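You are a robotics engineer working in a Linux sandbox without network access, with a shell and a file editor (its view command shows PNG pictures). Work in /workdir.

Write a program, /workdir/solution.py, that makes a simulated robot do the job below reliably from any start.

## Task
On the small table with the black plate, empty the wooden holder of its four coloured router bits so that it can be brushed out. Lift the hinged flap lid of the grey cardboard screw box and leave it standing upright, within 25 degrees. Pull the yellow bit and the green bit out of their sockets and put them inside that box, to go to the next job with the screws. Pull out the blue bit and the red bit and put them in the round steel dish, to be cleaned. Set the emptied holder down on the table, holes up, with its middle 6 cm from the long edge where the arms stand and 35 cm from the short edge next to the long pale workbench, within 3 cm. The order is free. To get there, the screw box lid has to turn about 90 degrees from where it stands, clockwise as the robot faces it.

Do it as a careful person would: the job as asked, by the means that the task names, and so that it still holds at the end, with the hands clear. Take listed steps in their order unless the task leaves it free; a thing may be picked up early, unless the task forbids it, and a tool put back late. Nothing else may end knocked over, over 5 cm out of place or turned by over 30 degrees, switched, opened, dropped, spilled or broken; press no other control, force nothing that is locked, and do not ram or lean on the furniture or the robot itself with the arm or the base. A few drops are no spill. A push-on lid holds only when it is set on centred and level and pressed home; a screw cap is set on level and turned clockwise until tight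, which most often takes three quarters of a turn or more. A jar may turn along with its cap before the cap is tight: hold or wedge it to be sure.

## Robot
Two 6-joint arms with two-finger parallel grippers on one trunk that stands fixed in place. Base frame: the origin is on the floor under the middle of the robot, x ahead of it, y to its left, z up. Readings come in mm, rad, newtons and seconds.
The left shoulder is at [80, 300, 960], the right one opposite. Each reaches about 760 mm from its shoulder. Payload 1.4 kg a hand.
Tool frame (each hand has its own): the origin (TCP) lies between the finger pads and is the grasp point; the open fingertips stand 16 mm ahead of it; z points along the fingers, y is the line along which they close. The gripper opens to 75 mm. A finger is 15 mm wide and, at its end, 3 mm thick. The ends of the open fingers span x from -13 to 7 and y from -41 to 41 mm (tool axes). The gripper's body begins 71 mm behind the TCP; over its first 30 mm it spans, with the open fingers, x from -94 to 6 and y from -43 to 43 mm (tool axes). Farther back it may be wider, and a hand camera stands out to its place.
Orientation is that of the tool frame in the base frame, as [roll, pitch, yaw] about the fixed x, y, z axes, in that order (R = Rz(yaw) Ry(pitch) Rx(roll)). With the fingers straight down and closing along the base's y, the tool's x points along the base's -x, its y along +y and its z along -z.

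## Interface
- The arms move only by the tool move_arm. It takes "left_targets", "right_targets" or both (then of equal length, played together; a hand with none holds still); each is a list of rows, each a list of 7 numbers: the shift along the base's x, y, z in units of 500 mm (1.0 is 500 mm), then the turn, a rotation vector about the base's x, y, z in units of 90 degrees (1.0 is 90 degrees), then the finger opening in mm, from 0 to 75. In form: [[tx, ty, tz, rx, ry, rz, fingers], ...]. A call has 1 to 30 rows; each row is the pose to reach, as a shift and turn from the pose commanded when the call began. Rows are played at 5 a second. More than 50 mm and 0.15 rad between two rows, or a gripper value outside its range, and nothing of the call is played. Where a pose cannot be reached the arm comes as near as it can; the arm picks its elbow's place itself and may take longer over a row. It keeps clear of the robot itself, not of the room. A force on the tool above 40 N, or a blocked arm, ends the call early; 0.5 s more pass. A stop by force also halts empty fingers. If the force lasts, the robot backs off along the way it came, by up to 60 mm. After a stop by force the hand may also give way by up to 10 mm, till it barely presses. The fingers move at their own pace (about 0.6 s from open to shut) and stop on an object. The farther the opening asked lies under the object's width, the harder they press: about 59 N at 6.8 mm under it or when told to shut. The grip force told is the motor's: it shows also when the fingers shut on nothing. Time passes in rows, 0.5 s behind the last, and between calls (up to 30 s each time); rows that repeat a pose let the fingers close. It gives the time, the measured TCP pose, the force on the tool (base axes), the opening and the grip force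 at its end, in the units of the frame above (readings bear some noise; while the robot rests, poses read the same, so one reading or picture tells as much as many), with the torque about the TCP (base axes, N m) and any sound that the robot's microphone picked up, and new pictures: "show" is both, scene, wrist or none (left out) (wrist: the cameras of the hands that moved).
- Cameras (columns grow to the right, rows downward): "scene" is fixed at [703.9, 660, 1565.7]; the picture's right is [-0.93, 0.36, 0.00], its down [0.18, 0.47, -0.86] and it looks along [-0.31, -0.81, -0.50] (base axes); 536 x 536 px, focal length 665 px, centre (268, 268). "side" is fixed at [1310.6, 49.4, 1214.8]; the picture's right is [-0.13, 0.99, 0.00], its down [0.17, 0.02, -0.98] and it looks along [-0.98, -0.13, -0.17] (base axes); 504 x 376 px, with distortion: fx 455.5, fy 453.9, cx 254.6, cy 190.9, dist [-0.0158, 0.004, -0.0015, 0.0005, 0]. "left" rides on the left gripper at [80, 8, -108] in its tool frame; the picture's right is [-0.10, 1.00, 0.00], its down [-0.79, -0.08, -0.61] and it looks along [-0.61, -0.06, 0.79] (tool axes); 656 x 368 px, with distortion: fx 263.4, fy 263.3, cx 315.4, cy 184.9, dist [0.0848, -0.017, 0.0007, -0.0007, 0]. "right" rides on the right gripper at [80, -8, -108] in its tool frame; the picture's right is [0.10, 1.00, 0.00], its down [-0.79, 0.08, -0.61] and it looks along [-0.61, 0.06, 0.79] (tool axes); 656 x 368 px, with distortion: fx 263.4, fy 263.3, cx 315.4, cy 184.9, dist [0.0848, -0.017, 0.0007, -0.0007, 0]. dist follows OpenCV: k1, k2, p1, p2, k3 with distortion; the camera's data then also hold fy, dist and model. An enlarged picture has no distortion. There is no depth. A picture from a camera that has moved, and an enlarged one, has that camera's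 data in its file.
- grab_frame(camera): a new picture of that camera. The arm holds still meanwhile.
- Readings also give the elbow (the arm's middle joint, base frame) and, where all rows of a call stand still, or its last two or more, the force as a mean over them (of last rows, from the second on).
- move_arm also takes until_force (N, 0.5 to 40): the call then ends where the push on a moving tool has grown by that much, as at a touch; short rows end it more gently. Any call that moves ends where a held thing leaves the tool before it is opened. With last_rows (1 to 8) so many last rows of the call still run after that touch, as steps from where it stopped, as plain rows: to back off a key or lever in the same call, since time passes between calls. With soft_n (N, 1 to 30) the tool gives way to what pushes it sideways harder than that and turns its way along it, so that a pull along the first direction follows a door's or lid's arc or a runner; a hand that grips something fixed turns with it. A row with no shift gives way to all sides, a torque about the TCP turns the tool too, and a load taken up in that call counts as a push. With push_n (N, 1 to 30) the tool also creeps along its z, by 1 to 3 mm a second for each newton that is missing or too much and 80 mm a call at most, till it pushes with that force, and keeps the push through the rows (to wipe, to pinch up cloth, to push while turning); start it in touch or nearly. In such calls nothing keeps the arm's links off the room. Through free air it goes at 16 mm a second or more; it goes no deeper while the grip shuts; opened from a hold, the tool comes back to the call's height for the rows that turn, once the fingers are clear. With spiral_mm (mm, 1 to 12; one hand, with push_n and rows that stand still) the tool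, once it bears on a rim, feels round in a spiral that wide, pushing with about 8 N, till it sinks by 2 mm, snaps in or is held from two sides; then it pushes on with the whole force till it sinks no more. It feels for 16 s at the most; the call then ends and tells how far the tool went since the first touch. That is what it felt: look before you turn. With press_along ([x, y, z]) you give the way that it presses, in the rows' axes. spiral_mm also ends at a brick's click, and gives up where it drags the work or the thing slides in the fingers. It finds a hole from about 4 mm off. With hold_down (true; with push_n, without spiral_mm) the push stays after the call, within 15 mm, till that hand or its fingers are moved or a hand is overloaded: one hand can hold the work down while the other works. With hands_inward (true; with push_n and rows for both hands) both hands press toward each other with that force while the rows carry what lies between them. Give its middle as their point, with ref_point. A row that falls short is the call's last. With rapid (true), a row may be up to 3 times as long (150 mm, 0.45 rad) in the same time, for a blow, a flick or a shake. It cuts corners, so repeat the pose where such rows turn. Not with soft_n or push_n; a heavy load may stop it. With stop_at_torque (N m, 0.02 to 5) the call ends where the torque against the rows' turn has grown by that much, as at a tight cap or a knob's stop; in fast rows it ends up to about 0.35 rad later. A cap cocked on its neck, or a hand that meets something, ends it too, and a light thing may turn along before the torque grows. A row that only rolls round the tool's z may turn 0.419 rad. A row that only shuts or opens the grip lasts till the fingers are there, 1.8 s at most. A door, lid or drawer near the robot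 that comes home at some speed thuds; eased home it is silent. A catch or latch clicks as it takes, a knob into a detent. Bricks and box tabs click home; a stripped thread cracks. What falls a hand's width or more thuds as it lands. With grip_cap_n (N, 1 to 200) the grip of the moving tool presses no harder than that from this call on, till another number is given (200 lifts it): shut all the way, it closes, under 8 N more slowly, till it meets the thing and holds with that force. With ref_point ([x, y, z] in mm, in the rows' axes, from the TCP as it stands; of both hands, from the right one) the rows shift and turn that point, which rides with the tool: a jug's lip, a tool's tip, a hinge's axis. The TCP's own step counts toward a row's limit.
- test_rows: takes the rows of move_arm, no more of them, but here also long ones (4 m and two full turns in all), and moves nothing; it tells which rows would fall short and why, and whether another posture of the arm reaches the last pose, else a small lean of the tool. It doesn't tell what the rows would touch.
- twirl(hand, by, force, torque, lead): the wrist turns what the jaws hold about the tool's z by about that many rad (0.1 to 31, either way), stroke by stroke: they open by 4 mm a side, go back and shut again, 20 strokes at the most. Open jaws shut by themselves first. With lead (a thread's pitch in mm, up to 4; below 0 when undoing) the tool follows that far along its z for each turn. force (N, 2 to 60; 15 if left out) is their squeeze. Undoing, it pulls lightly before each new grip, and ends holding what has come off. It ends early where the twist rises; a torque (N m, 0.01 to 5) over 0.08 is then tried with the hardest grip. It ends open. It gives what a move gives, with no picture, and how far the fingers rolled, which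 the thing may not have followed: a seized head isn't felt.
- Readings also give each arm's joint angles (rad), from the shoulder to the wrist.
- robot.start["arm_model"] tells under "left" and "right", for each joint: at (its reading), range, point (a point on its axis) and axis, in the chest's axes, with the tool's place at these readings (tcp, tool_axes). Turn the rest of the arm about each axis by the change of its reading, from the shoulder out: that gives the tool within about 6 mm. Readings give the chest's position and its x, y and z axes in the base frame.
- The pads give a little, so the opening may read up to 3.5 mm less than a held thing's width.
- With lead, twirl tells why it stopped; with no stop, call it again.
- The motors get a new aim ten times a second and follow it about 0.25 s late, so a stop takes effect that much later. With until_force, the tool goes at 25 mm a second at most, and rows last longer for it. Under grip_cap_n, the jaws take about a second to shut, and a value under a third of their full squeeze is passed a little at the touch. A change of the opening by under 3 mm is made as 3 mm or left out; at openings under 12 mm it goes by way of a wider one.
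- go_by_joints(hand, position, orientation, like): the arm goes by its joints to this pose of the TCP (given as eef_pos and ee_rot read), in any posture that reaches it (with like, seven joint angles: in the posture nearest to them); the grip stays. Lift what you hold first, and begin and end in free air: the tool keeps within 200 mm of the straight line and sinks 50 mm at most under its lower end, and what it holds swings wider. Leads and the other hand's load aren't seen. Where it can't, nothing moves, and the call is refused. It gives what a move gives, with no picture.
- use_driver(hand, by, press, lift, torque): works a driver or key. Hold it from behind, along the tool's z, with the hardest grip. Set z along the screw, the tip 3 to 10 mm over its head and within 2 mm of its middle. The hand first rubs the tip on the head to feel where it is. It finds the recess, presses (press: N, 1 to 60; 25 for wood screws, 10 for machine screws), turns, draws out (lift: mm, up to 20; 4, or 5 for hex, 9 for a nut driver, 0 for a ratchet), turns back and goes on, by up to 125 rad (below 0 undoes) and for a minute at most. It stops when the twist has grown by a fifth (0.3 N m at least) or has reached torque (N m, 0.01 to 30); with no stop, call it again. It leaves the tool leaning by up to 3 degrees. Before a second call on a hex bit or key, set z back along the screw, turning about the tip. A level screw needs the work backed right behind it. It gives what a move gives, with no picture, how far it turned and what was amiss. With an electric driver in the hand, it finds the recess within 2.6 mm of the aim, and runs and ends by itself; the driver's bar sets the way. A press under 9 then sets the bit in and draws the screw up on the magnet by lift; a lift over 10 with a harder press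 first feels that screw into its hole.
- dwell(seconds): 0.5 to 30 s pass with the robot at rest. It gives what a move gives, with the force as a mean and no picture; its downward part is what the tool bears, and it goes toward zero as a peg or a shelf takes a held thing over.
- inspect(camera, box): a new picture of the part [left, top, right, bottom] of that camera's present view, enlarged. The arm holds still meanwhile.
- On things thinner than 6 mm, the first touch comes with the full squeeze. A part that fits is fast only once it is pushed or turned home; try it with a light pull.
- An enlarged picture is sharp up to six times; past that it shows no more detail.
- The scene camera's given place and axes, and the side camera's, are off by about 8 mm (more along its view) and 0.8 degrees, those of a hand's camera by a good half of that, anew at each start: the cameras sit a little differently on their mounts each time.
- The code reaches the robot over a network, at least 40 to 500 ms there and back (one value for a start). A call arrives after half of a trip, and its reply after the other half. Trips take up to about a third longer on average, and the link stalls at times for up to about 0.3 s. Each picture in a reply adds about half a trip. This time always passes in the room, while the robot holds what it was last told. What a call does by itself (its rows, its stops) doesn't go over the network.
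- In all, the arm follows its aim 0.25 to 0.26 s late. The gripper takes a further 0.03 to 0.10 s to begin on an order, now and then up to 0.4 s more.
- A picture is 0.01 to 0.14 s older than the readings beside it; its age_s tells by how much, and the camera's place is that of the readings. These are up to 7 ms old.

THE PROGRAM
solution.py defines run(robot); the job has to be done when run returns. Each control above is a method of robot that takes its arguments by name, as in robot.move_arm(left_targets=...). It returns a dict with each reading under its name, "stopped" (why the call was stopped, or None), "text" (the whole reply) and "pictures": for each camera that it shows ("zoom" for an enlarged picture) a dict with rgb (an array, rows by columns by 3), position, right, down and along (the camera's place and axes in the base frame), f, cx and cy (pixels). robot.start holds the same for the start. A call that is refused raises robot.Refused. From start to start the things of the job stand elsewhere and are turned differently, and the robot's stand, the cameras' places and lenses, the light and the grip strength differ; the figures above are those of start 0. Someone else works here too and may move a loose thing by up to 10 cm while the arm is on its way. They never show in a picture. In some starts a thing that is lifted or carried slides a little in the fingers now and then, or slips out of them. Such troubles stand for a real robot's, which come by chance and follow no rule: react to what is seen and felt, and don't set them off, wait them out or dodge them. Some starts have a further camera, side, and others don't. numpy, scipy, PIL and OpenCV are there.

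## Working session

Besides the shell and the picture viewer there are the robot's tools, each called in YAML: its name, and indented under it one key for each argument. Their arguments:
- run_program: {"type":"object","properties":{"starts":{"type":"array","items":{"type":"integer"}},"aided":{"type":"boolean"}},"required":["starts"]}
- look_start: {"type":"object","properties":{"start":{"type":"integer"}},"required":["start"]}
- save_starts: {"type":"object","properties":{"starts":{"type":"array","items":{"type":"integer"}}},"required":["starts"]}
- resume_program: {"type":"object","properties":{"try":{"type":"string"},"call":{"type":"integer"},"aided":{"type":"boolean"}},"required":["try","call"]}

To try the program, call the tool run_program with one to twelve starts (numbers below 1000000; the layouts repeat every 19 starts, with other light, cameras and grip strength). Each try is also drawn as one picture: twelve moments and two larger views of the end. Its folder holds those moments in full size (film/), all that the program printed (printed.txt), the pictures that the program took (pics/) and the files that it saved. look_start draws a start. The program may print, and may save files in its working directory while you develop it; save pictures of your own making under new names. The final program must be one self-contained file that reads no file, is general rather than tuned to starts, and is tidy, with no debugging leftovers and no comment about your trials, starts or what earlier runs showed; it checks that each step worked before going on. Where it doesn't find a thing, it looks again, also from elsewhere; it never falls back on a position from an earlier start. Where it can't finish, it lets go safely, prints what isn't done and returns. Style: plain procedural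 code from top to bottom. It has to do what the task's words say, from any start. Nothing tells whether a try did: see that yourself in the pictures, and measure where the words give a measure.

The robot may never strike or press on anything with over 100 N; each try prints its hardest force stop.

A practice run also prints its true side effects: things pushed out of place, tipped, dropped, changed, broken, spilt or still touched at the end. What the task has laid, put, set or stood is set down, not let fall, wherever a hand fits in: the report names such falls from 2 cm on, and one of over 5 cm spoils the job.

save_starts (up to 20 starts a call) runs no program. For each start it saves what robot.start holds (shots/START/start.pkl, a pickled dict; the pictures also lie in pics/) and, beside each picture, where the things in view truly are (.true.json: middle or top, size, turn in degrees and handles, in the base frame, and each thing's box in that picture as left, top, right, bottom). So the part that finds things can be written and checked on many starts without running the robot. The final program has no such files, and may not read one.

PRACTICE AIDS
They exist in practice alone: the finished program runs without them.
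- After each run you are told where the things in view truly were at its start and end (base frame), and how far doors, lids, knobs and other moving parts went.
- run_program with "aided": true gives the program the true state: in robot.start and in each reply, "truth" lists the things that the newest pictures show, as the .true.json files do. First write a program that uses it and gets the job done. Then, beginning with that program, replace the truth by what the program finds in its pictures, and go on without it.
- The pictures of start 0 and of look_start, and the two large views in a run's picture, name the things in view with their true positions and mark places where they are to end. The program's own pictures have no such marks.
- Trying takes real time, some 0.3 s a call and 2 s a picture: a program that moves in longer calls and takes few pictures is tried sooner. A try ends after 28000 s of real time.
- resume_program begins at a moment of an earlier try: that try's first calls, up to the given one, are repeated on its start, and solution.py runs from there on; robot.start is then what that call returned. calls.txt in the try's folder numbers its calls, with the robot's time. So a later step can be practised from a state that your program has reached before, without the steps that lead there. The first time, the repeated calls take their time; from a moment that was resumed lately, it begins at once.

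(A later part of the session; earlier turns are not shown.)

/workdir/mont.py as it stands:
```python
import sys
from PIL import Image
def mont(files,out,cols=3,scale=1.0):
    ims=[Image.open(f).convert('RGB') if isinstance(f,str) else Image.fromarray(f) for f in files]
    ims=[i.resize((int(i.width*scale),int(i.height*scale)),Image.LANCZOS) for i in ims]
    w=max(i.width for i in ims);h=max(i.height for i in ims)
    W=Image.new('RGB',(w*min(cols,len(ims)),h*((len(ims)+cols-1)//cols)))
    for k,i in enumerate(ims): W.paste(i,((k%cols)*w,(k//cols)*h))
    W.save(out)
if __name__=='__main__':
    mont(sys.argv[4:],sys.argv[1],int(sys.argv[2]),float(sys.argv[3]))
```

View /workdir/runs/015_start55/film.png

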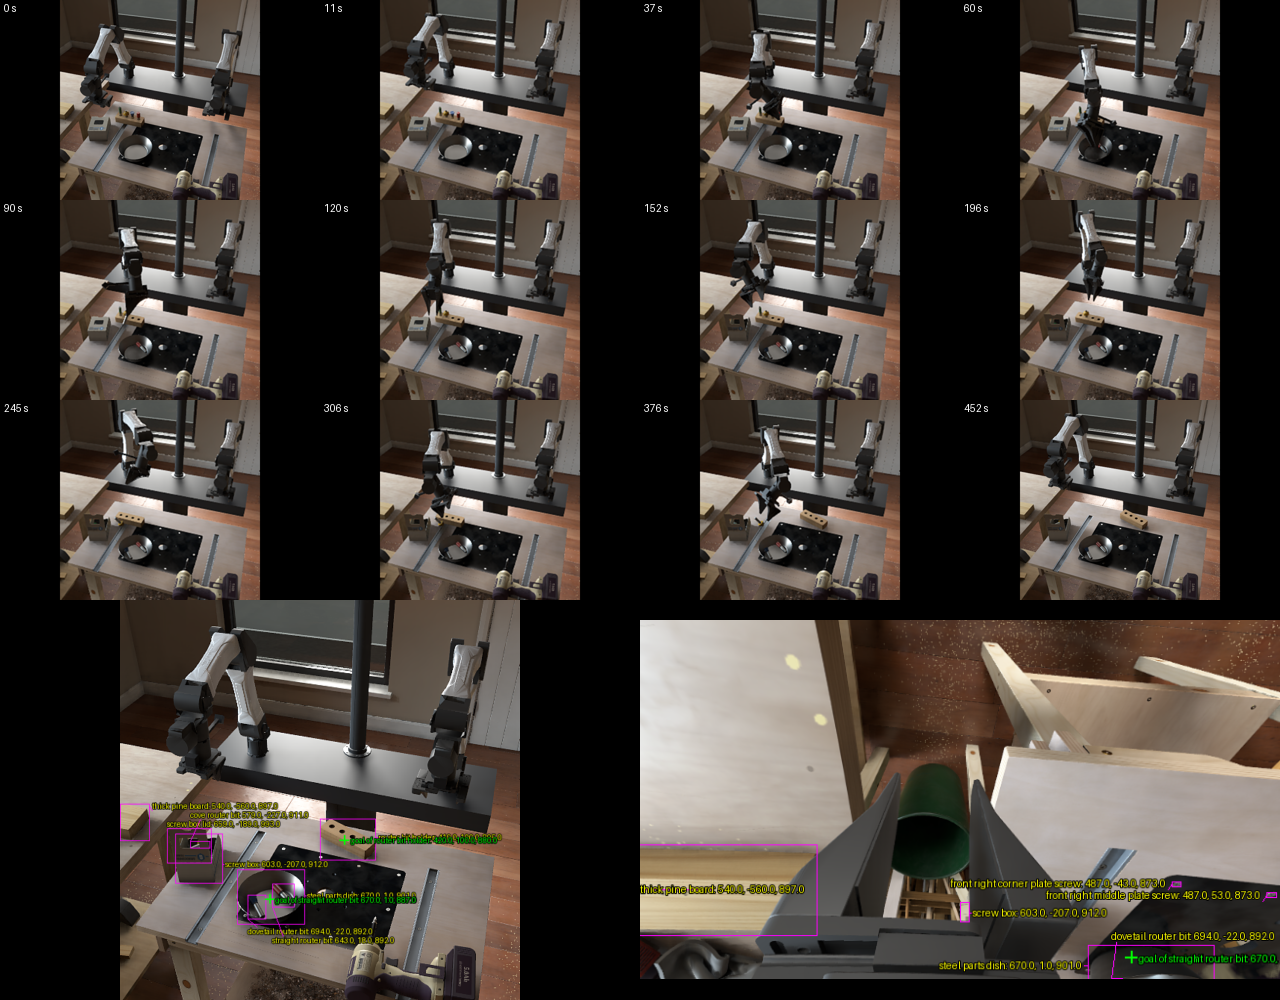

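```bash
cd /workdir && sed -n 138,400p runs/015_start55/log.txt | sed -E 's/ +/ /g; s/dish \[[^]]*\] //; s/holder \[[^]]*\] //; s/box \[[^]]*\] //' | grep -v -E "settle|travel" | cut -c1-260
```

```text
 201.0 #98 look right at [ 93.4 131.2 83.4] surprise [-0.4 1.3 -0.2] [-0.1 0.1 0.3] bdhlt 0.66: t0.72/115 d0.64/89 h0.68/161 b0.63/158 l0.57/35 box [ 4.4 -0.6 198.7 90.9]
 201.0 #98 approach right yellow -4.0 p52 s24 r18
 204.3 #99 truth green [235. 30. 22.] yaw 142.0 tilt 92 now None
 204.3 #99 follow right [126.3 129. 50.4] err [0.8 0.2 1.1] gap 38.4 F [-3.2, -1.6, -0.3]
 206.1 #100 truth yellow [129. 130. 35.] yaw -50.0 tilt 1 now None
 206.1 #100 set_fingers right [127.1 129.3 51.5] err [1.6 0.5 2.2] gap 26.2 F [-3.7, -1.4, 0.5]
 208.1 #101 truth yellow [126. 128. 79.] yaw -49.0 tilt 2 now None
 208.1 #101 truth yaw -91.0 tilt 0 now None
 208.1 #101 follow right [125. 126.9 96.4] err [-0.5 -1.9 -0.9] gap 26.2 F [-1.6, -0.6, -4.5]
 208.1 #102 look right at [125.6 128. 96.1] surprise [ 0.6 1.1 -0.2] [-0. 0.1 0.4] bdhlt 0.67: t0.73/86 d0.64/89 h0.67/95 b0.66/183 l0.68/37 box [ 3.6 -0.3 198.1 90. ]
 213.7 #103 !! stopped in row 16 (right hand): the held thing left the tool; the commanded pose is now the measured one ['stopped in row 16 (right hand): the held thing left the tool; the commanded pose is now the measured one']
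 213.7 #103 truth yellow [170. 106. 26.] yaw -42.0 tilt 144 now None
 213.7 #103 truth green [235. 29. 22.] yaw 142.0 tilt 92 now None
 213.7 #103 truth yaw -91.0 tilt 0 now None
 213.7 #103 PRINT the yellow bit into the box: the right hand has lost its hold
 218.8 #106 look right at [ 65.4 74. 191.9] surprise [ 0.8 -0.9 0.1] [ 0.5 -0.4 -0.1] bdhlt 0.70: t0.71/66 d0.70/30 h0.72/64 b0.70/216 l0.77/63 box [ 1.8 -0.2 198.1 89.5]
 228.2 #109 look right at [143.5 34.2 173.2] surprise [-1. -1.2 0.8] [-0.8 -0.2 -0.3] bdhlt 0.69: t0.73/148 d0.72/100 h0.74/71 b0.63/187 l0.62/47 box [ 1.2 -0.4 197.9 89.6]
 228.2 #109 in_socket yellow False
 228.2 #109 in_goal yellow False
 228.2 #109 find_in yellow f263 True yellow [ 7. 6.2 165.6 650.2] 0s
 228.2 #109 plan_taking None 0s
 228.2 #109 PRINT the yellow bit into the box: there is no way to reach it
 234.1 #112 look right at [105.2 30.2 174. ] surprise [ 0.4 -1. -0.7] [-0.1 -0. -0.2] bdhlty 0.68: t0.75/163 d0.70/98 h0.73/79 b0.63/113 y0.54/64 l0.65/49 yellow [ 7.5 6.3 167.4 650.6]
 236.9 #114 look right at [ 88.5 81.3 168.7] surprise [ 1. 1.2 -0.2] [0.4 0.3 0.2] bdhlt 0.71: t0.71/150 d0.70/99 h0.74/75 b0.72/160 l0.63/36 box [ 0.5 -0.2 198.1 88.5]
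 236.9 #114 in_socket yellow False
 236.9 #114 in_goal yellow False
 236.9 #114 find_in yellow f263 True yellow [ 6.8 2.9 149.8 651.1] 0s
 236.9 #114 plan_taking None 0s
 236.9 #114 PRINT the yellow bit into the box: there is no way to reach it
 242.7 #117 look right at [ 31.7 97.5 167.6] surprise [-0. -0. -0.8] [-0.6 -0.2 -0.4] bdhty 0.69: t0.75/184 d0.70/97 h0.72/137 b0.59/104 y0.62/53 yellow [ 7.7 3.7 153.8 653. ]
 244.8 #119 look right at [ 31.2 97.5 168.9] surprise [-0.3 1.9 0.6] [ 0. -0.2 0.1] bdht 0.70: t0.75/188 d0.71/97 h0.72/137 b0.59/101 box [ 3.6 0.1 199.3 88.5]
 244.8 #119 in_socket yellow False
 244.8 #119 in_goal yellow False
 244.8 #119 find_in yellow f263 True yellow [ 8.9 3.7 153.2 646.6] 0s
 244.8 #119 plan_taking right yellow -51.8 p12 s37 r43 1s
 253.1 #121 truth green [235. 29. 22.] yaw 143.0 tilt 92 now None
 253.1 #122 truth lid [299. 61. 113.] yaw None tilt None now 90.4
 253.1 #122 look right at [124.2 146.8 78.4] surprise [-0.5 1.6 2. ] [0.9 0.6 0.5] bdht 0.66: t0.73/71 d0.66/92 h0.72/125 b0.56/106 yellow [ 8.9 3.7 153.2 646.6]
 258.1 #124 look right at [129.8 58.8 171.1] surprise [-0.2 -0.1 -0.4] [ 0.4 -0.2 -0.2] bdhlt ?yellow 0.68: t0.77/93 d0.70/52 h0.74/85 b0.67/185 y0.50/64 l0.68/63 || 0.67: t0.72/104 h0.74/85 b0.67/185 y0.49/64 l0.68/63 || 0.66: t0.73/99 d0.69/52 b0.67/185 y0.4
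 258.1 #124 find_in yellow f263 True yellow [ 7.2 0.2 492.1 648.8] 0s
 261.2 #126 look right at [124.4 57.2 173.4] surprise [0. 0.9 0.1] [ 0. -0.1 -0.1] bdhlty 0.68: t0.76/93 d0.70/52 h0.74/85 b0.65/183 y0.56/64 l0.68/62 yellow [ 7.1 0.1 492.5 648.6]
 261.2 #126 plan_taking None 0s
 261.2 #126 PRINT the yellow bit into the box: there is no way to reach it
 267.1 #129 look right at [ 71. 15.1 163.9] surprise [0.4 0.9 1. ] [-0. 0. 0.] bdhlt ?yellow 0.62: t0.76/77 d0.68/29 h0.72/74 b0.59/236 y0.45/60 l0.67/76 || 0.61: t0.73/82 h0.72/74 b0.59/236 y0.45/60 l0.67/76 || 0.60: t0.73/81 d0.68/29 b0.59/236 y0.44/64 l0.66
 269.9 #131 look right at [ 70.9 14.5 164.7] surprise [0.6 0.3 0.1] [ 0. -0.1 -0. ] bdhlt 0.65: t0.75/79 d0.69/31 h0.73/76 b0.59/237 l0.65/77 box [ 2.5 -0.2 199.4 89.4]
 269.9 #131 in_socket yellow False
 269.9 #131 in_goal yellow False
 269.9 #131 find_in yellow f263 True yellow [ 9.4 3.5 152.4 647.7] 0s
 269.9 #131 plan_taking right holder -1.0 p12 s-29 r-67 0s
 278.9 #134 look right at [128.1 99. 89.8] surprise [ 0.7 -2.7 -0.2] [-1.1 -0.1 -0. ] dht ?yellow 0.65: t0.70/150 d0.62/93 h0.72/96 y0.44/51 || 0.62: t0.63/189 h0.72/96 y0.45/51 || 0.60: t0.64/171 d0.64/93 y0.43/51 || 0.68: t0.70/153 d0.62/93 h0.72/96 yellow [
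 282.8 #136 look right at [141.3 76.9 179.8] surprise [-1.6 -0. -1. ] [ 0.1 0. -0.3] bdht ?yellow 0.69: t0.75/175 d0.72/103 h0.73/92 b0.64/63 y0.50/61 || 0.67: t0.70/195 h0.73/92 b0.65/63 y0.51/61 || 0.67: t0.72/189 d0.72/103 b0.64/63 y0.50/61 || 0.69: t0.72/1
 282.8 #136 find_in yellow f263 True yellow [ 1.2 -0.1 471. 651.2] 0s
 285.7 #138 look right at [133. 73.4 179.8] surprise [-0.8 -0.2 -0.3] [-0.2 -0.2 -0.1] bdhty 0.69: t0.75/175 d0.72/102 h0.73/86 b0.63/67 y0.50/61 yellow [ 0.8 -0.2 470.1 651.3]
 285.7 #138 plan_taking right holder -1.4 p12 s-29 r-67 0s
 289.1 #140 look right at [128.1 100.8 87.1] surprise [0.7 1.3 0.6] [-0.4 -0.2 0.4] dht ?yellow 0.65: t0.71/149 d0.63/93 h0.74/95 y0.43/53 || 0.61: t0.62/190 h0.73/95 y0.43/54 || 0.60: t0.65/168 d0.63/93 y0.43/53 || 0.69: t0.71/151 d0.63/93 h0.73/96 yellow [ 0
 293.7 #142 look right at [ 90.9 109.3 167.7] surprise [ 0.3 -1.7 -0.1] [-0. 0.2 -0.5] bdht ?yellow 0.67: t0.76/162 d0.72/98 h0.71/99 b0.60/128 y0.50/60 || 0.65: t0.71/183 h0.71/99 b0.60/128 y0.50/60 || 0.66: t0.73/171 d0.72/98 b0.60/128 y0.49/66 || 0.69: t0.7
 293.7 #142 find_in yellow f263 True yellow [ 7.7 2.4 507.4 648.2] 0s
 296.6 #144 look right at [ 97.3 113.1 168.2] surprise [0.1 0.2 0.5] [ 0. 0. -0.1] bdhty 0.68: t0.76/161 d0.71/98 h0.71/103 b0.60/128 y0.61/64 yellow [ 7.4 2.2 506.2 648.3]
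 296.6 #144 plan_taking right holder -1.0 p12 s-29 r-68 0s
 300.6 #146 look right at [127.6 100.8 91.9] surprise [0.2 1.3 0.9] [-0.6 -0.3 0.5] dht ?yellow 0.65: t0.71/152 d0.63/93 h0.73/95 y0.42/51 || 0.62: t0.62/191 h0.73/95 y0.41/51 || 0.60: t0.65/172 d0.64/93 y0.43/51 || 0.69: t0.71/154 d0.64/93 h0.73/95 yellow [ 7
 304.5 #147 set_fingers right [127.9 100.7 92.2] err [ 0.7 -1.4 2.2] gap 68.0 F [-1.1, -0.8, -0.3]
 305.7 #149 look right at [129.2 118.6 63.5] surprise [ 0.9 -0.9 0.1] [-0.2 -0. -0.1] dht ?yellow 0.68: t0.82/143 d0.65/48 h0.70/109 y0.35/53 || 0.64: t0.69/182 h0.70/109 y0.35/53 || 0.65: t0.72/168 d0.65/49 y0.46/53 || 0.74: t0.81/146 d0.65/48 h0.70/109 yello
 305.7 #149 approach right holder -1.0 p12 s-30 r-67
 309.6 #150 follow right [127.3 141.8 20.1] err [-0.9 0.6 -0. ] gap 68.0 F [0.8, 0.2, 2.2]
 311.4 #151 truth yaw -91.0 tilt 0 now None
 311.4 #151 set_fingers right [127.6 141.8 18.4] err [-0.7 0.6 -1.7] gap 43.7 F [1.0, 0.8, 1.7]
 313.6 #152 truth yaw -91.0 tilt 1 now None
 313.6 #152 follow right [127.1 139. 65.1] err [-1.2 -2.2 -3. ] gap 43.7 F [-7.2, -2.4, -2.9]
 313.6 #153 look right at [126.8 139.9 65.3] surprise [-0.3 1. 0.2] [-0.3 0.1 0.3] dt ?yellow 0.57: t0.67/88 d0.59/66 y0.27/31 || 0.49: t0.55/130 y0.26/29 || 0.63: t0.67/90 d0.60/66 yellow [ 7.4 2.2 506.2 648.3]
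 317.9 #154 truth yaw -96.0 tilt 55 now None
 317.9 #155 look right at [ 94.2 112.2 161. ] surprise [-0.8 -1.5 -1.9] [ 0.2 0.3 -0.6] bdt ?yellow 0.71: t0.75/121 d0.71/98 b0.63/40 yellow [ 7.4 2.2 506.2 648.3]
 317.9 #155 find_in yellow f263 False yellow [ 7.4 2.2 506.2 648.3] 0s
 317.9 #157 find_in yellow f732 False yellow [ 7.4 2.2 506.2 648.3] 0s
 321.7 #158 truth yaw -96.0 tilt 55 now None
 321.7 #159 look right at [ 95.8 112.7 152.1] surprise [-0.1 -0.5 -0.2] [ 0.1 0. -0.1] bdt ?yellow 0.70: t0.74/119 d0.71/98 b0.63/37 yellow [ 7.4 2.2 506.2 648.3]
 321.7 #159 find_in yellow f263 False yellow [ 7.4 2.2 506.2 648.3] 0s
 324.1 #160 truth yaw -86.0 tilt 53 now None
 324.1 #161 look right at [ 72.1 123.5 167.8] surprise [-0.8 0.5 0.5] [-0.1 -0.5 0.1] bdt ?yellow 0.68: t0.71/141 d0.74/103 b0.56/72 yellow [ 7.4 2.2 506.2 648.3]
 324.1 #161 find_in yellow f263 False yellow [ 7.4 2.2 506.2 648.3] 0s
 327.1 #162 truth green [235. 29. 22.] yaw 144.0 tilt 92 now None
 327.1 #162 truth yaw -125.0 tilt 73 now None
 327.1 #163 truth yaw -125.0 tilt 73 now None
 327.1 #163 look right at [178.7 158.5 161.5] surprise [ 0. -0.9 0.6] [-0.1 0.8 -0.4] bdt ?yellow 0.56: t0.68/31 d0.66/34 b0.59/70 y0.43/62 || 0.51: t0.70/31 b0.53/70 y0.43/62 || 0.53: t0.59/48 d0.66/35 y0.42/62 || 0.59: t0.69/32 d0.67/35 b0.53/70 yellow [ 7.4
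 327.1 #163 find_in yellow f263 False yellow [ 7.4 2.2 506.2 648.3] 0s
 330.9 #164 truth yaw -78.0 tilt 56 now None
 330.9 #165 look right at [ 53.9 269.1 154.3] surprise [ 0.9 0.1 -2.1] [-0.3 -0. -0.3] t ?yellow 0.69: t0.71/137 yellow [ 7.4 2.2 506.2 648.3]
 330.9 #165 find_in yellow f263 False yellow [ 7.4 2.2 506.2 648.3] 0s
 333.8 #166 truth yaw -98.0 tilt 65 now None
 333.8 #167 find_grip [0. 0. 0.]
 333.8 #167 look right at [172.4 233.6 158.4] surprise [-0.6 2.4 3.8] [-0.3 0.6 0.2] ty 0.67: t0.75/82 y0.50/26 yellow [ 6.5 3.6 505.4 645.4]
 333.8 #167 find_in yellow f263 True yellow [ 2.7 0.7 834.4 650.4] 0s
 337.2 #168 truth yaw -90.0 tilt 53 now None
 337.2 #169 look right at [116.7 121.8 179.3] surprise [-1. -0.5 -3. ] [ 0.3 -0.4 -0.1] bdt 0.70: t0.73/135 d0.71/99 b0.64/38 yellow [ 2.7 0.7 834.4 650.4]
 341.5 #170 truth yaw -110.0 tilt 1 now None
 341.5 #171 truth yaw -110.0 tilt 1 now None
 341.5 #171 look right at [ 55.9 326.3 64.9] surprise [2.5 0.1 0.1] [-0.4 0.2 -0.2] t 0.71: t0.73/98 yellow [ 2.7 0.7 834.4 650.4]
 343.7 #172 truth yaw -110.0 tilt 1 now None
 343.7 #173 look right at [ 61.4 344.5 58.6] surprise [0.1 0.1 1.8] [0.2 0.1 0.1] t 0.71: t0.74/98 yellow [ 2.7 0.7 834.4 650.4]
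 343.7 #173 approach right table -2.1 p29 s-13 r-21
 347.0 #174 truth yaw -110.0 tilt 1 now None
 347.0 #174 follow right [ 57.9 343.9 21.8] err [-0.2 -0.9 0.4] gap 43.7 F [3.2, 3.4, 4.0]
 349.2 #175 truth yaw -110.0 tilt 0 now None
 349.2 #175 set_fingers right [ 58.7 343.4 22.8] err [ 0.6 -1.5 1.4] gap 67.6 F [0.6, -0.4, -0.4]
 351.4 #176 follow right [ 60.9 346.6 60.2] err [2.8 1.7 3.8] gap 67.6 F [-4.6, -6.0, -2.6]
 351.4 #177 look right at [ 60.7 346.6 60. ] surprise [-0.2 0.1 -0.2] [-0.2 0.1 0. ] ht 0.73: t0.77/127 h0.70/91 yellow [ 2.7 0.7 834.4 650.4]
 355.7 #179 look right at [146.7 54.6 249.3] surprise [-1.4 0.5 -1.8] [ 0.3 -0.2 -0. ] bdlt ?yellow 0.68: t0.79/137 d0.72/97 b0.65/141 y0.43/64 l0.71/43 || 0.65: t0.73/156 b0.66/142 y0.44/64 l0.71/44 || 0.65: t0.72/161 d0.72/97 y0.43/64 || 0.71: t0.79/138 d0.7
 355.7 #179 fit_lid True 89.5 true 90.4
 360.2 #181 look right at [-21.7 300.1 215.5] surprise [ 2.8 2.1 -0.2] [0.2 0.2 0.2] ht ?yellow 0.75: t0.80/146 h0.72/137 yellow [ 2.7 0.7 834.4 650.4]
 363.7 #183 look right at [ 91.7 111.5 173.7] surprise [-1.2 -0. 0.8] [ 0.2 -0. 0.1] bdht ?yellow 0.67: t0.82/139 d0.69/60 h0.63/26 b0.61/130 y0.48/66 || 0.64: t0.74/159 h0.63/26 b0.61/130 y0.48/66 || 0.67: t0.82/139 d0.69/60 b0.61/130 y0.48/66 || 0.68: t0.79/
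 363.7 #183 find_in yellow f263 True yellow [ 7.2 2.5 866.7 651.3] 0s
 366.8 #185 look right at [ 98.4 113.1 171.3] surprise [-0.7 -0.2 0.6] [ 0.1 -0.1 0. ] bdty 0.68: t0.81/138 d0.69/60 b0.61/131 y0.56/63 yellow [ 6.7 2.3 866. 650.2]
 366.8 #185 plan_taking right yellow -3.0 p28 s43 r53 1s
 375.7 #188 look right at [142.7 133.1 53.7] surprise [-1.4 3.7 1. ] [0.9 0.3 0.5] bdlt 0.68: t0.75/80 d0.69/63 b0.66/152 l0.74/45 yellow [ 6.7 2.3 866. 650.2]
 380.8 #190 look right at [124.8 57.5 175.1] surprise [-1.2 -2.8 -1. ] [-0.3 -0.5 -0.2] bdlt ?yellow 0.62: t0.70/94 d0.71/52 b0.63/212 y0.45/64 l0.68/63 || 0.61: t0.71/103 b0.62/212 y0.45/64 l0.68/63 || 0.60: t0.69/110 d0.70/52 y0.41/64 || 0.65: t0.70/95 d0.71
 380.8 #190 find_in yellow f263 True yellow [ 4.3 -0.1 1213.8 650.5] 0s
 383.7 #192 look right at [121.2 57.4 173.3] surprise [-1.4 0.3 -2.1] [0. 0.1 0.2] bdlty 0.64: t0.70/95 d0.71/52 b0.63/211 y0.55/64 l0.68/63 yellow [ 3.8 -0.4 1214. 650. ]
 383.7 #192 plan_taking right yellow 0.0 p8 s35 r-102 1s
 395.1 #195 look right at [134.3 146. 78.9] surprise [ 1.4 -1. 2.4] [ 0. -0.9 -0.1] bdt ?yellow 0.61: t0.77/68 d0.71/45 b0.59/62 y0.40/62 || 0.57: t0.77/67 b0.58/63 y0.36/62 || 0.62: t0.77/68 d0.71/45 y0.41/62 || 0.68: t0.76/67 d0.71/45 b0.60/62 yellow [ 3.8 -
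 398.6 #197 look right at [120. 120.4 179.6] surprise [ 0. 2.1 -1.2] [-0.2 0.1 0.4] dt ?yellow,box 0.66: t0.79/155 d0.70/72 b0.59/128 y0.50/65 || 0.63: t0.73/175 b0.57/127 y0.49/65 || 0.69: t0.79/157 d0.70/72 y0.50/65 || 0.68: t0.79/156 d0.70/72 b0.55/129 yell
 398.6 #197 find_in yellow f263 True yellow [ 7.6 7.1 1259.8 649.6] 0s
 402.0 #199 look right at [ 49.9 92.8 194.1] surprise [ 0.4 -3.7 -2.3] [ 0.1 0.2 -0.3] bdhlty 0.68: t0.85/145 d0.70/78 h0.66/75 b0.58/150 y0.52/55 l0.63/33 yellow [ 7.8 8.2 1259.3 649.5]
 402.0 #199 plan_taking right yellow -3.0 p48 s18 r16 1s
 408.6 #200 truth green [235. 29. 22.] yaw 144.0 tilt 91 now None
 408.6 #201 look right at [137. 115.7 54.9] surprise [-1.5 2.3 3.1] [0.5 0.4 0.4] bdlt 0.64: t0.73/135 d0.66/68 b0.58/165 l0.74/41 yellow [ 7.8 8.2 1259.3 649.5]
 411.3 #202 set_fingers right [137.2 115.8 54.3] err [-1.2 -0.8 -3.2] gap 45.6 F [-1.1, -1.1, 1.2]
 412.5 #203 truth green [235. 29. 22.] yaw 145.0 tilt 91 now None
 412.5 #204 truth green [235. 29. 22.] yaw 144.0 tilt 91 now None
 412.5 #204 look right at [131.6 112.6 49. ] surprise [ 0.4 -1.9 -0.4] [-0. 0.2 -0.2] bdlt 0.64: t0.71/134 d0.70/70 b0.56/150 l0.69/30 yellow [ 7.8 8.2 1259.3 649.5]
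 412.5 #204 approach right yellow -3.0 p48 s18 r16
 415.8 #205 truth yellow [174. 108. 26.] yaw -48.0 tilt 144 now None
 415.8 #205 truth green [235. 29. 22.] yaw 145.0 tilt 91 now None
 415.8 #205 follow right [162.8 114.2 17.1] err [ 0.1 -0.2 1.3] gap 45.6 F [-4.2, -1.4, 0.9]
 417.5 #206 truth yellow [179. 111. 26.] yaw -57.0 tilt 143 now None
 417.5 #206 truth green [235. 29. 21.] yaw 145.0 tilt 91 now None
 417.5 #206 set_fingers right [164.1 115. 17.7] err [1.4 0.6 1.8] gap 27.0 F [-3.5, -1.9, -0.1]
 419.8 #207 truth yellow [176. 109. 69.] yaw -58.0 tilt 143 now None
 419.8 #207 follow right [161.6 113.9 61.8] err [-1.1 -0.5 -2. ] gap 27.0 F [-0.4, -0.5, -2.9]
 419.8 #208 find_grip yellow [-16.8 -0. 21.6] [-0. -2.9 0. ]
 419.8 #208 look right at [161.6 115. 61.9] surprise [0. 1.1 0.1] [0.3 0.4 0.5] bdlt 0.64: t0.69/115 d0.67/92 b0.59/164 l0.54/26 box [ 1.1 -0.1 198.4 91. ]
 424.4 #209 truth yellow [199. 21. 89.] yaw -44.0 tilt 136 now None
 424.4 #210 find_grip yellow [-3.2 -0. 5.1] [-0. 0. -0.]
 424.4 #210 look right at [181.9 21. 84.2] surprise [-0.1 -2. -0.8] [-0.6 0.1 -0.4] bdt 0.65: t0.75/131 d0.66/88 b0.52/96 box [ 3.3 0.9 197.6 90.5]
 426.5 #211 truth yellow [225. 32. 113.] yaw -44.0 tilt 137 now None
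 426.5 #212 look right at [209. 31. 108.6] surprise [ 1.2 -1.5 1.3] [-0. 0.4 0.4] bdlt 0.65: t0.71/124 d0.64/93 b0.60/101 l0.56/35 box [ 2.5 -0.3 197.7 89.7]
 426.5 #212 approach right box -2.2 p42 s-7 r-11
 430.1 #213 truth yellow [222. 32. 49.] yaw -44.0 tilt 137 now None
 430.1 #213 follow right [205.3 31. 44.8] err [-1.2 0.8 -2.4] gap 27.0 F [0.0, 0.5, 1.5]
 431.8 #214 truth yellow [218. 27. 33.] yaw -35.0 tilt 111 now None
 431.8 #214 truth green [235. 29. 21.] yaw 146.0 tilt 91 now None
 431.8 #214 set_fingers right [205.6 31.1 44.6] err [-1. 0.8 -2.5] gap 39.9 F [-1.5, -1.2, 0.9]
 434.3 #215 truth yellow [219. 23. 32.] yaw 0.0 tilt 102 now None
 434.3 #215 follow right [209.4 30.4 109.1] err [2.9 0.1 3. ] gap 39.9 F [5.1, 0.3, -0.6]
 434.3 #216 truth yellow [219. 23. 32.] yaw 1.0 tilt 102 now None
 434.3 #216 look right at [210.1 31.5 108.9] surprise [ 0.6 1.1 -0.2] [0. 0.3 0.2] bdlt 0.64: t0.71/121 d0.63/93 b0.59/110 l0.61/40 box [ 3. 0.2 197.7 89.1]
 434.3 #216 in_goal yellow True
 439.4 #217 truth yellow [219. 23. 32.] yaw 3.0 tilt 102 now None
 439.4 #217 truth green [235. 30. 21.] yaw 146.0 tilt 91 now None
 439.4 #218 look right at [178.5 63.2 213.5] surprise [-1. -1.7 -1.4] [ 0. -0.4 -0.5] bdlt 0.71: t0.80/77 d0.73/82 b0.67/144 l0.69/46 box [ 0.8 -0.1 198.3 89.3]
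 439.4 #218 fit_lid True 89.4 true 90.4
 443.6 #220 look right at [-10.6 313.4 165.4] surprise [-0. 0.9 -0.4] [ 0.1 -0.1 0.1] ht 0.76: t0.82/132 h0.72/137 box [ 0.8 -0.1 198.3 89.4]
 451.6 #222 truth yellow [219. 23. 31.] yaw 3.0 tilt 102 now None
 451.6 #222 PRINT all done
```

```bash
cd /workdir && sed -n 160,290p runs/015_start54/log.txt | sed -E 's/ +/ /g; s/dish \[[^]]*\] //; s/box \[[^]]*\] //' | grep -v -E "settle|travel" | cut -c1-200
```

```text
 220.8 #105 look right at [ 59.5 125.9 100.5] surprise [-1.1 -2.4 0.9] [-0.6 0.3 0.1] bdhlt 0.71: t0.78/99 d0.65/89 h0.70/161 b0.71/198 l0.73/56 holder [ 0.7 -0.7 -0.4] box [ 2.2 -0.5 127.6 93.2]
 223.3 #106 set_fingers right [ 59.7 126.6 100.1] err [ 0.9 -1.8 4.1] gap 38.5 F [2.6, 1.4, 0.7]
 224.7 #108 look right at [ 93.7 131.8 84.8] surprise [-1.3 1.5 0. ] [-0.1 0.3 0.3] bdhlt 0.72: t0.78/82 d0.71/67 h0.69/161 b0.73/182 l0.72/55 holder [ 1. -0.7 -0.4] box [ 2.3 -0.4 127.6 93. ]
 224.7 #108 approach right yellow -4.0 p53 s23 r25
 227.8 #109 follow right [126.9 130.7 49.6] err [1.2 0.4 0.4] gap 38.5 F [-3.4, -0.6, 1.0]
 229.4 #110 truth yellow [129. 132. 35.] yaw -50.0 tilt 1 now None
 229.4 #110 set_fingers right [129.1 130.9 52.6] err [3.4 0.5 3.3] gap 26.5 F [-3.2, -0.5, 0.3]
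 231.8 #111 !! stopped in row 6 (right hand): the held thing left the tool; the commanded pose is now the measured one ['stopped in row 6 (right hand): the held thing left the tool; the commanded pose
 231.8 #111 truth yellow [126. 131. 34.] yaw -48.0 tilt 0 now None
 231.8 #111 truth green [309. 78. 21.] yaw 20.0 tilt 90 now None
 231.8 #111 truth holder [127. 146. 15.] yaw -92.0 tilt 0 now None
 231.8 #111 PRINT the yellow bit into the box: the right hand has lost its hold
 240.0 #114 look right at [ 67.9 134.4 165.3] surprise [ 2.2 -1.7 0.9] [ 0.3 -0.7 0.4] dht 0.74: t0.77/206 d0.76/103 h0.70/119 holder [ 0.7 0.4 -1.8] box [ 2.3 -0.4 127.6 93. ]
 242.0 #116 look right at [ 65.8 135. 165.3] surprise [ 0.1 -0.4 0.3] [ 0.2 -0.1 -0. ] dht 0.75: t0.78/215 d0.76/103 h0.71/123 holder [ 0.6 0.3 -1.8] box [ 2.3 -0.4 127.6 93. ]
 242.0 #116 in_socket yellow True
 242.0 #116 plan_taking right yellow -4.0 p51 s25 r26 2s
 250.0 #118 look right at [ 55.2 130.8 95.6] surprise [-1.9 0.5 -0.3] [-0.5 0.3 0.3] bdhlt 0.70: t0.77/100 d0.64/90 h0.69/161 b0.72/194 l0.73/58 holder [ 0.3 0.2 -1.9] box [ 2.1 -0.4 127.6 92.9]
 252.5 #119 set_fingers right [ 55.5 131.1 95.6] err [-0.3 -2.1 0.8] gap 38.0 F [2.7, 2.3, 0.5]
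 253.8 #121 look right at [ 90.3 131. 82.8] surprise [-0.2 0.2 0.5] [ 0.1 0. -0. ] bdhlt 0.71: t0.77/83 d0.73/65 h0.68/161 b0.73/168 l0.71/44 holder [ 0.6 0.4 -1.8] box [ 2.7 -0.5 127.7 93.1]
 253.8 #121 approach right yellow -4.0 p52 s25 r26
 256.9 #122 follow right [123.7 130. 49.6] err [ 0.8 -0.5 0.3] gap 38.0 F [-5.0, -1.9, 0.9]
 258.6 #123 truth yellow [126. 131. 35.] yaw -48.0 tilt 0 now None
 258.6 #123 set_fingers right [124.2 130.7 50.5] err [1.4 0.2 1.2] gap 26.2 F [-2.8, -0.3, -0.4]
 260.7 #124 truth yellow [122. 129. 79.] yaw -48.0 tilt 1 now None
 260.7 #124 truth holder [125. 146. 15.] yaw -93.0 tilt 0 now None
 260.7 #124 follow right [121. 128.3 95.1] err [-1.8 -2.3 -2.2] gap 26.2 F [0.2, 1.0, -2.4]
 260.7 #125 look right at [121.8 128.8 94.4] surprise [ 0.8 0.5 -0.7] [-0.1 0.2 0.1] bdhlt 0.71: t0.79/75 d0.68/53 h0.68/95 b0.71/198 l0.73/61 holder [ 1.6 0. -3.2] box [ 3.3 -0.1 127.8 92.6]
 265.3 #126 truth yellow [215. 57. 98.] yaw 3.0 tilt 54 now None
 265.3 #126 truth green [308. 78. 21.] yaw 20.0 tilt 90 now None
 265.3 #127 look right at [211.6 67.6 107.5] surprise [ 0.2 0. -0.7] [ 0.4 -0.1 0.2] bhlt 0.71: t0.77/38 h0.70/85 b0.72/172 l0.63/48 holder [ 1.2 -0.5 -3.2] box [ 2.1 0.7 128.5 93.4]
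 269.4 #128 truth yellow [306. 68. 94.] yaw 4.0 tilt 54 now None
 269.4 #129 look right at [302.7 76.8 103.7] surprise [ 0.4 -0.1 -0.3] [ 0.7 -0.2 -0.2] blt 0.68: t0.74/31 b0.69/110 l0.54/28 holder [ 1.2 -0.5 -3.2] box [ 2.2 -0.9 128.3 94.3]
 269.4 #129 approach right box -7.3 p49 s17 r-49
 272.8 #130 truth yellow [307. 65. 38.] yaw 4.0 tilt 55 now None
 272.8 #130 truth green [309. 78. 20.] yaw 20.0 tilt 87 now None
 272.8 #130 follow right [303.1 77.5 47.5] err [-0.4 1.8 0. ] gap 26.2 F [0.2, 0.0, 1.8]
 274.5 #131 truth yellow [313. 62. 30.] yaw -55.0 tilt 92 now None
 274.5 #131 truth yaw -142.0 tilt 0 now None
 274.5 #131 truth green [308. 79. 19.] yaw 17.0 tilt 89 now None
 274.5 #131 set_fingers right [305.7 75.7 50.3] err [ 2.2 -0. 2.8] gap 39.2 F [0.0, 1.2, 2.3]
 276.8 #132 truth yellow [313. 62. 31.] yaw -60.0 tilt 94 now None
 276.8 #132 truth green [308. 79. 19.] yaw 15.0 tilt 88 now None
 276.8 #132 follow right [306.1 74.4 109.5] err [ 2.6 -1.3 3.1] gap 39.2 F [-0.2, 0.4, -2.2]
 276.8 #133 look right at [304.5 73.8 108.8] surprise [-1.6 -0.6 -0.7] [0.2 0.3 0.2] bt 0.66: t0.75/40 b0.64/116 l0.47/28 holder [ 1.2 -0.5 -3.2] box [ 0.2 -0.9 128.5 94.5]
 276.8 #133 in_goal yellow True
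 276.8 #133 plan_taking right holder -1.0 p14 s-29 r-60 0s
 281.4 #134 truth yellow [312. 62. 31.] yaw -62.0 tilt 95 now None
 281.4 #134 truth green [307. 79. 19.] yaw 16.0 tilt 88 now None
 281.4 #135 look right at [123.3 102.6 89.6] surprise [1.6 1.1 1.6] [-0.1 -0.4 -0.1] bdht 0.74: t0.82/197 d0.58/53 h0.71/105 b0.59/29 holder [ 1. -0.4 -3.3] box [ 2.2 0.8 128.2 94.5]
 283.9 #136 truth yellow [312. 62. 31.] yaw -63.0 tilt 95 now None
 283.9 #136 set_fingers right [123.4 101.7 89.3] err [-1.7 -0.7 -1.4] gap 68.2 F [-2.3, 0.5, -0.1]
 285.2 #137 truth yellow [312. 62. 31.] yaw -63.0 tilt 96 now None
 285.2 #138 look right at [127.7 120.3 64.6] surprise [ 0.7 -1.8 0.1] [-0.2 0.1 -0.2] bdht 0.75: t0.84/182 d0.65/39 h0.71/104 b0.64/40 holder [ 1.1 -0.1 -3.3] box [ 1.1 0.6 128.3 94.5]
 285.2 #138 approach right holder -1.0 p14 s-29 r-59
 288.3 #139 truth yellow [312. 62. 31.] yaw -64.0 tilt 96 now None
 288.3 #139 follow right [127.3 142.1 20.5] err [1.4 0.3 0.4] gap 68.2 F [4.4, 0.1, 2.1]
 291.1 #141 truth yellow [312. 62. 31.] yaw -65.0 tilt 97 now None
 291.1 #141 truth green [307. 79. 19.] yaw 17.0 tilt 88 now None
 291.1 #141 truth holder [126. 146. 15.] yaw -93.0 tilt 0 now None
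 291.1 #141 set_fingers right [126.1 141.5 19.4] err [ 0.3 -0.3 -0.7] gap 43.5 F [-6.1, -2.0, -0.3]
 293.9 #142 !! stopped in row 6 (right hand): the held thing left the tool; the commanded pose is now the measured one ['stopped in row 6 (right hand): the held thing left the tool; the commanded pose
 293.9 #142 truth holder [126. 145. 15.] yaw -98.0 tilt 0 now None
 293.9 #142 PRINT the holder to its place: the right hand has lost its hold
 299.7 #145 look right at [ 65.8 141.9 166.3] surprise [ 0.4 -0.8 -0.1] [-0.1 -0.3 0.4] dht 0.75: t0.78/221 d0.77/103 h0.71/125 holder [ 1.2 0.3 -7.5] box [ 1.1 0.6 128.3 94.5]
 299.7 #145 plan_taking right holder -1.0 p16 s-28 r-54 0s
 303.7 #147 look right at [124.5 104.1 93.8] surprise [-0.5 2.7 2.6] [ 0.4 -0.1 -0.4] bdht 0.73: t0.79/174 d0.62/56 h0.71/89 b0.68/34 holder [ 1.6 0.3 -7.8] box [ 2.2 1.3 128.2 94.5]
 306.6 #148 truth green [307. 79. 19.] yaw 16.0 tilt 88 now None
 306.6 #148 set_fingers right [124.9 103.2 94.7] err [ 4. -0.6 3. ] gap 67.8 F [-5.0, -1.0, -0.2]
 307.9 #149 truth yellow [312. 62. 31.] yaw -66.0 tilt 97 now None
 307.9 #150 truth green [307. 79. 19.] yaw 17.0 tilt 88 now None
 307.9 #150 look right at [124.7 119.2 64.9] surprise [ 0.4 -2.1 0.2] [-0.1 0. -0.2] bdht 0.75: t0.86/171 d0.66/41 h0.70/104 b0.57/46 holder [ 1.5 -0.1 -7.6] box [ 2.5 1.4 128.7 94.5]
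 307.9 #150 approach right holder -1.0 p16 s-28 r-55
 311.0 #151 follow right [126.4 140.9 20.9] err [-0.6 0.1 0.8] gap 67.8 F [0.5, 0.4, 1.7]
 312.7 #152 truth holder [127. 145. 15.] yaw -98.0 tilt 0 now None
 312.7 #152 set_fingers right [126.6 140.7 19.7] err [-0.4 -0.2 -0.4] gap 43.5 F [0.8, -0.7, 1.8]
 314.8 #153 truth holder [126. 144. 60.] yaw -98.0 tilt 0 now None
 314.8 #153 follow right [126.8 138. 65.7] err [-0.2 -2.8 -2.3] gap 43.5 F [-0.5, -1.0, -4.0]
 314.8 #154 look right at [127.3 139.2 65.5] surprise [ 0.5 1.2 -0.3] [-0.1 0. -0. ] dt 0.73: t0.80/141 d0.54/35 holder [ 1.5 0.9 -7.6] box [ 2.5 1.4 128.7 94.5]
 317.9 #155 truth yellow [312. 62. 31.] yaw -67.0 tilt 98 now None
 317.9 #155 truth holder [ 54. 334. 57.] yaw -105.0 tilt 1 now None
 317.9 #156 look right at [ 54.3 329.2 61.3] surprise [ 1. -1.8 -1.2] [-0.5 -0.7 -0.1] dt 0.62: t0.66/58 d0.62/70 holder [ 73.5 -189.1 -7.6] box [ 2.5 1.4 128.7 94.5]
 319.8 #157 truth holder [ 58. 346. 47.] yaw -105.0 tilt 1 now None
 320.9 #158 truth holder [ 60. 350. 49.] yaw -105.0 tilt 0 now None
 320.9 #159 look right at [ 60.3 344.8 53.7] surprise [ 0.8 -1.8 -1.1] [-0.2 -0. -0.3] dt 0.65: t0.71/60 d0.63/63 holder [ 67.5 -205.1 -7.6] box [ 2.5 1.4 128.7 94.5]
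 320.9 #159 approach right table -1.0 p29 s-16 r-20
 324.0 #160 truth holder [ 59. 352. 15.] yaw -105.0 tilt 0 now None
 324.0 #160 follow right [ 59.1 347.9 20.4] err [0.3 2.1 0.7] gap 43.5 F [8.0, 8.4, 3.8]
 325.7 #161 set_fingers right [ 58.9 346.1 19.2] err [-0. 0.3 -0.5] gap 67.5 F [5.1, 3.9, 1.9]
 327.8 #162 follow right [ 61.4 346.5 58.2] err [2.5 0.7 3.5] gap 67.5 F [-5.6, -5.0, -1.8]
 327.8 #163 look right at [ 60.5 348.5 59. ] surprise [-0.9 2. 0.7] [-0.2 -0.2 -0. ] dht 0.69: t0.76/90 d0.63/64 h0.69/91 holder [ 1.7 0.1 -15.1] box [ 2.5 1.4 128.7 94.5]
 332.1 #165 look right at [194.6 41.9 239.8] surprise [ 3. 3.5 -0.3] [0.4 0.7 0.6] blt 0.77: t0.83/115 b0.74/187 l0.67/57 holder [ 1.7 0.1 -15.1] box [ 1.8 0.3 128.5 92.4]
 332.1 #165 fit_lid True 92.3 true 92.3
 336.3 #167 look right at [ -9.5 309.7 163.2] surprise [ 2.7 -0.1 -0.9] [-0.2 -0.9 0.3] dht 0.72: t0.82/136 d0.70/39 h0.64/137 holder [ 2. 1.7 -14.9] box [ 1.8 0.3 128.5 92.3]
 343.8 #169 PRINT all done
```

```bash
cd /workdir && cat devlib.py | head -60; cat tv.py; ls runs/015_start55 runs/015_start55/pics | head -40; cat sub.py
```

```text
import pickle
np.set_printoptions(precision=2,suppress=True,linewidth=200)
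def proj(p, X):
    d = np.asarray(X,float)-p['position']
    z = d@p['along']
    return np.stack([p['cx']+p['f']*(d@p['right'])/z, p['cy']+p['f']*(d@p['down'])/z],-1), z
class Arm:
    def __init__(s,robot,hand='right'):
        s.robot=robot;s.hand=hand;s.side=SIDE[hand];s.o=robot.start;s.g=75;s.log=[]
    def pose(s):
        return np.array(s.o[s.hand+'_eef_pos']),Rot.from_euler('xyz',s.o[s.hand+'_ee_rot']).as_matrix()
    def play(s,poses,g=None,hold=0,**kw):
        if g is not None: s.g=g
        poses=list(poses)+[poses[-1]]*hold
        while poses:
            part,poses=poses[:30],poses[30:]
            p0,R0=s.pose()
            rows=[list((p-p0)/500)+list(Rot.from_matrix(R@R0.T).as_rotvec()/(np.pi/2))+[s.g] for p,R in part]
            s.o=s.robot.move_arm(**{s.hand+'_targets':rows},**kw)
            extra=[l for l in s.o['text'].split('\n') if not l.startswith(('left_','right_','chest','t:','right joints','left joints'))]
            if extra or s.o['stopped']: print('  !',s.o['stopped'],extra)
        s.log.append(s.o)
        return s.o
    def line(s,p,R=None,step=35,**kw):
        p0,R0=s.pose();p=np.array(p,float);R=R0 if R is None else R
        w=Rot.from_matrix(R@R0.T).as_rotvec()
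        n=int(max(np.linalg.norm(p-p0)/step,np.linalg.norm(w)/0.12*35/step))+1
        return s.play([(p0+(p-p0)*k/n,Rot.from_rotvec(w*k/n).as_matrix()@R0) for k in range(1,n+1)],**kw)
    def joint(s,p,R,**kw):
        q0=ik(*s.pose(),s.side)[0];q1,m=ik(np.array(p,float),R,s.side)
        assert m>0,(q1,m)
        n=2
        while True:
            P,Rs=fk(q0+np.linspace(0,1,n+1)[:,None]*(q1-q0),s.side)
            if np.linalg.norm(np.diff(P,axis=0),axis=1).max()<40 and Rot.from_matrix(Rs[1:]@Rs[:-1].transpose(0,2,1)).magnitude().max()<0.135: break
            n+=1
        return s.play(list(zip(P[1:],Rs[1:])),**kw)
    def err(s,p,R):
        p0,R0=s.pose()
        return 'dp %s dr %s F %s gap %s gf %s'%(p0-p,np.degrees(Rot.from_matrix(R0@R.T).as_rotvec()),s.o[s.hand+'_contact_force'],s.o[s.hand+'_finger_gap'],s.o[s.hand+'_gripper_force'])
def zoom(robot,cam,X,rad):
    p=robot.start['pictures'][cam];uv,z=proj(p,X);r=rad*p['f']/z;H,W=p['rgb'].shape[:2];rx=r*W/H
    uv=np.clip(uv,[rx,r],[W-rx,H-r])
    return robot.inspect(camera=cam,box=[int(uv[0]-rx),int(uv[1]-r),int(uv[0]+rx),int(uv[1]+r)])
def truth(o): return {t['name']:t for t in o['truth']}
import pickle,json,glob,sys,time
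for f in sorted(glob.glob('src/*.py')): exec(compile(open(f).read(),f,'exec'))
from mont import mont
np.set_printoptions(precision=2,suppress=True,linewidth=200)
def start(s):
    T={}
    for f in glob.glob(f'shots/{s}/pics/*.true.json'):
        for t in json.load(open(f))['things']: T[t['name']]=t
    return pickle.load(open(f'shots/{s}/start.pkl','rb')),T
def true_places(T,O=None):
    if O is None: O=np.array(T['router table front edge']['top'])-[40,350,0]
    g=lambda n:list(np.array(T[n]['centre'][:2])-O[:2]);P={}
    if 'screw box' in T: P['box']=np.array(g('screw box')+[np.radians(T['screw box']['yaw']-90),np.radians(T.get('screw box lid',{}).get('now',0))])
    if 'router bit holder' in T: P['holder']=np.array(g('router bit holder')+[np.radians(T['router bit holder']['yaw']+90)])
    if 'steel parts dish' in T: P['dish']=np.array(g('steel parts dish')+[0])
    return O,P
def torgb(view):
    l,a,b=np.moveaxis(view['image'],-1,0);g=l-(a-b)/3
    return np.clip(np.exp(np.dstack([g+a,g,g-b]))-12,0,255).astype('u1')
def draw(view,world,S=1,gamma=0.75):
    im=cv2.resize((255*(torgb(view)/255.)**gamma).astype('u1'),None,fx=S,fy=S,interpolation=cv2.INTER_CUBIC)
    pieces=[p for n in ['table',*world['places']] for p in parts(world,n)]
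    pts,ch,w=template(view,pieces,obstacles(world))
    for u,c in zip(project(view,pts),ch):
        if c<DIRECTIONS: cv2.circle(im,tuple(int(x) for x in ((u+.5)*S-.5)*8),8,(0,255,255),-1,cv2.LINE_AA,3)
    return im
from PIL import Image
def load(f):
    p=json.load(open(f+'.json'));p['rgb']=np.array(Image.open(f+'.png').convert('RGB'));return p
def readpose(o,hand):
    return frame(o[hand+'_eef_pos'],Rotation.from_euler('xyz',o[hand+'_ee_rot']).as_rotvec())
def drawE(view,E,S=1,gamma=0.6,r=6):
    im=cv2.resize((255*(torgb(view)/255.)**gamma).astype('u1'),None,fx=S,fy=S,interpolation=cv2.INTER_CUBIC)
    for u in project(view,E[:,:3]): cv2.circle(im,tuple(int(x) for x in ((u+.5)*S-.5)*8),r,(255,0,0),-1,cv2.LINE_AA,3)
    return im
def rec_view(r):
    arm,w=pickle.loads(r['before']);pic=r['picture'][arm['hand']]
    v=make_view(pic,arm['mount']);mask_out(v,hand_solids(arm['gap']))
    if arm['load']: mask_out(v,moved(arm['load'][1],SHAPES[arm['load'][0]]['solids']))
    v['pose']=r['pose'];T=r['truth'];O=r['O'];P={}
    if O is not None:
        g=lambda n:list(np.array(T[n]['centre'][:2])-O[:2])
        P['box']=np.array(g('box')+[np.radians(T['box']['yaw']-90),np.radians(T['lid']['now'])]);P['holder']=np.array(g('holder')+[np.radians(T['holder']['yaw']+90)]);P['dish']=np.array(g('dish')+[0])
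        if arm['load'][:1]==('holder',): del P['holder']
    else: P=r['places']
    w=dict(w,places=P);balance(v,w)
    return v,w,arm
runs/015_start55:
calls.txt
film
film.png
log.txt
pics
plays.pkl
printed.txt
rec.pkl
solution.py

runs/015_start55/pics:
000_left.json
000_left.png
000_right.json
000_right.png
000_scene.json
000_scene.png
000_side.json
000_side.png
001_scene.json
001_scene.png
002_zoom.json
002_zoom.png
003_scene.json
003_scene.png
004_zoom.json
004_zoom.png
005_scene.json
005_scene.png
006_zoom.json
006_zoom.png
011_right.json
011_right.png
014_right.json
014_right.png
018_right.json
018_right.png
022_right.json
022_right.png
def sub(p,a,b):
    p='/workdir/'+p;s=open(p).read();assert s.count(a)==1,(p,a,s.count(a));open(p,'w').write(s.replace(a,b))
```

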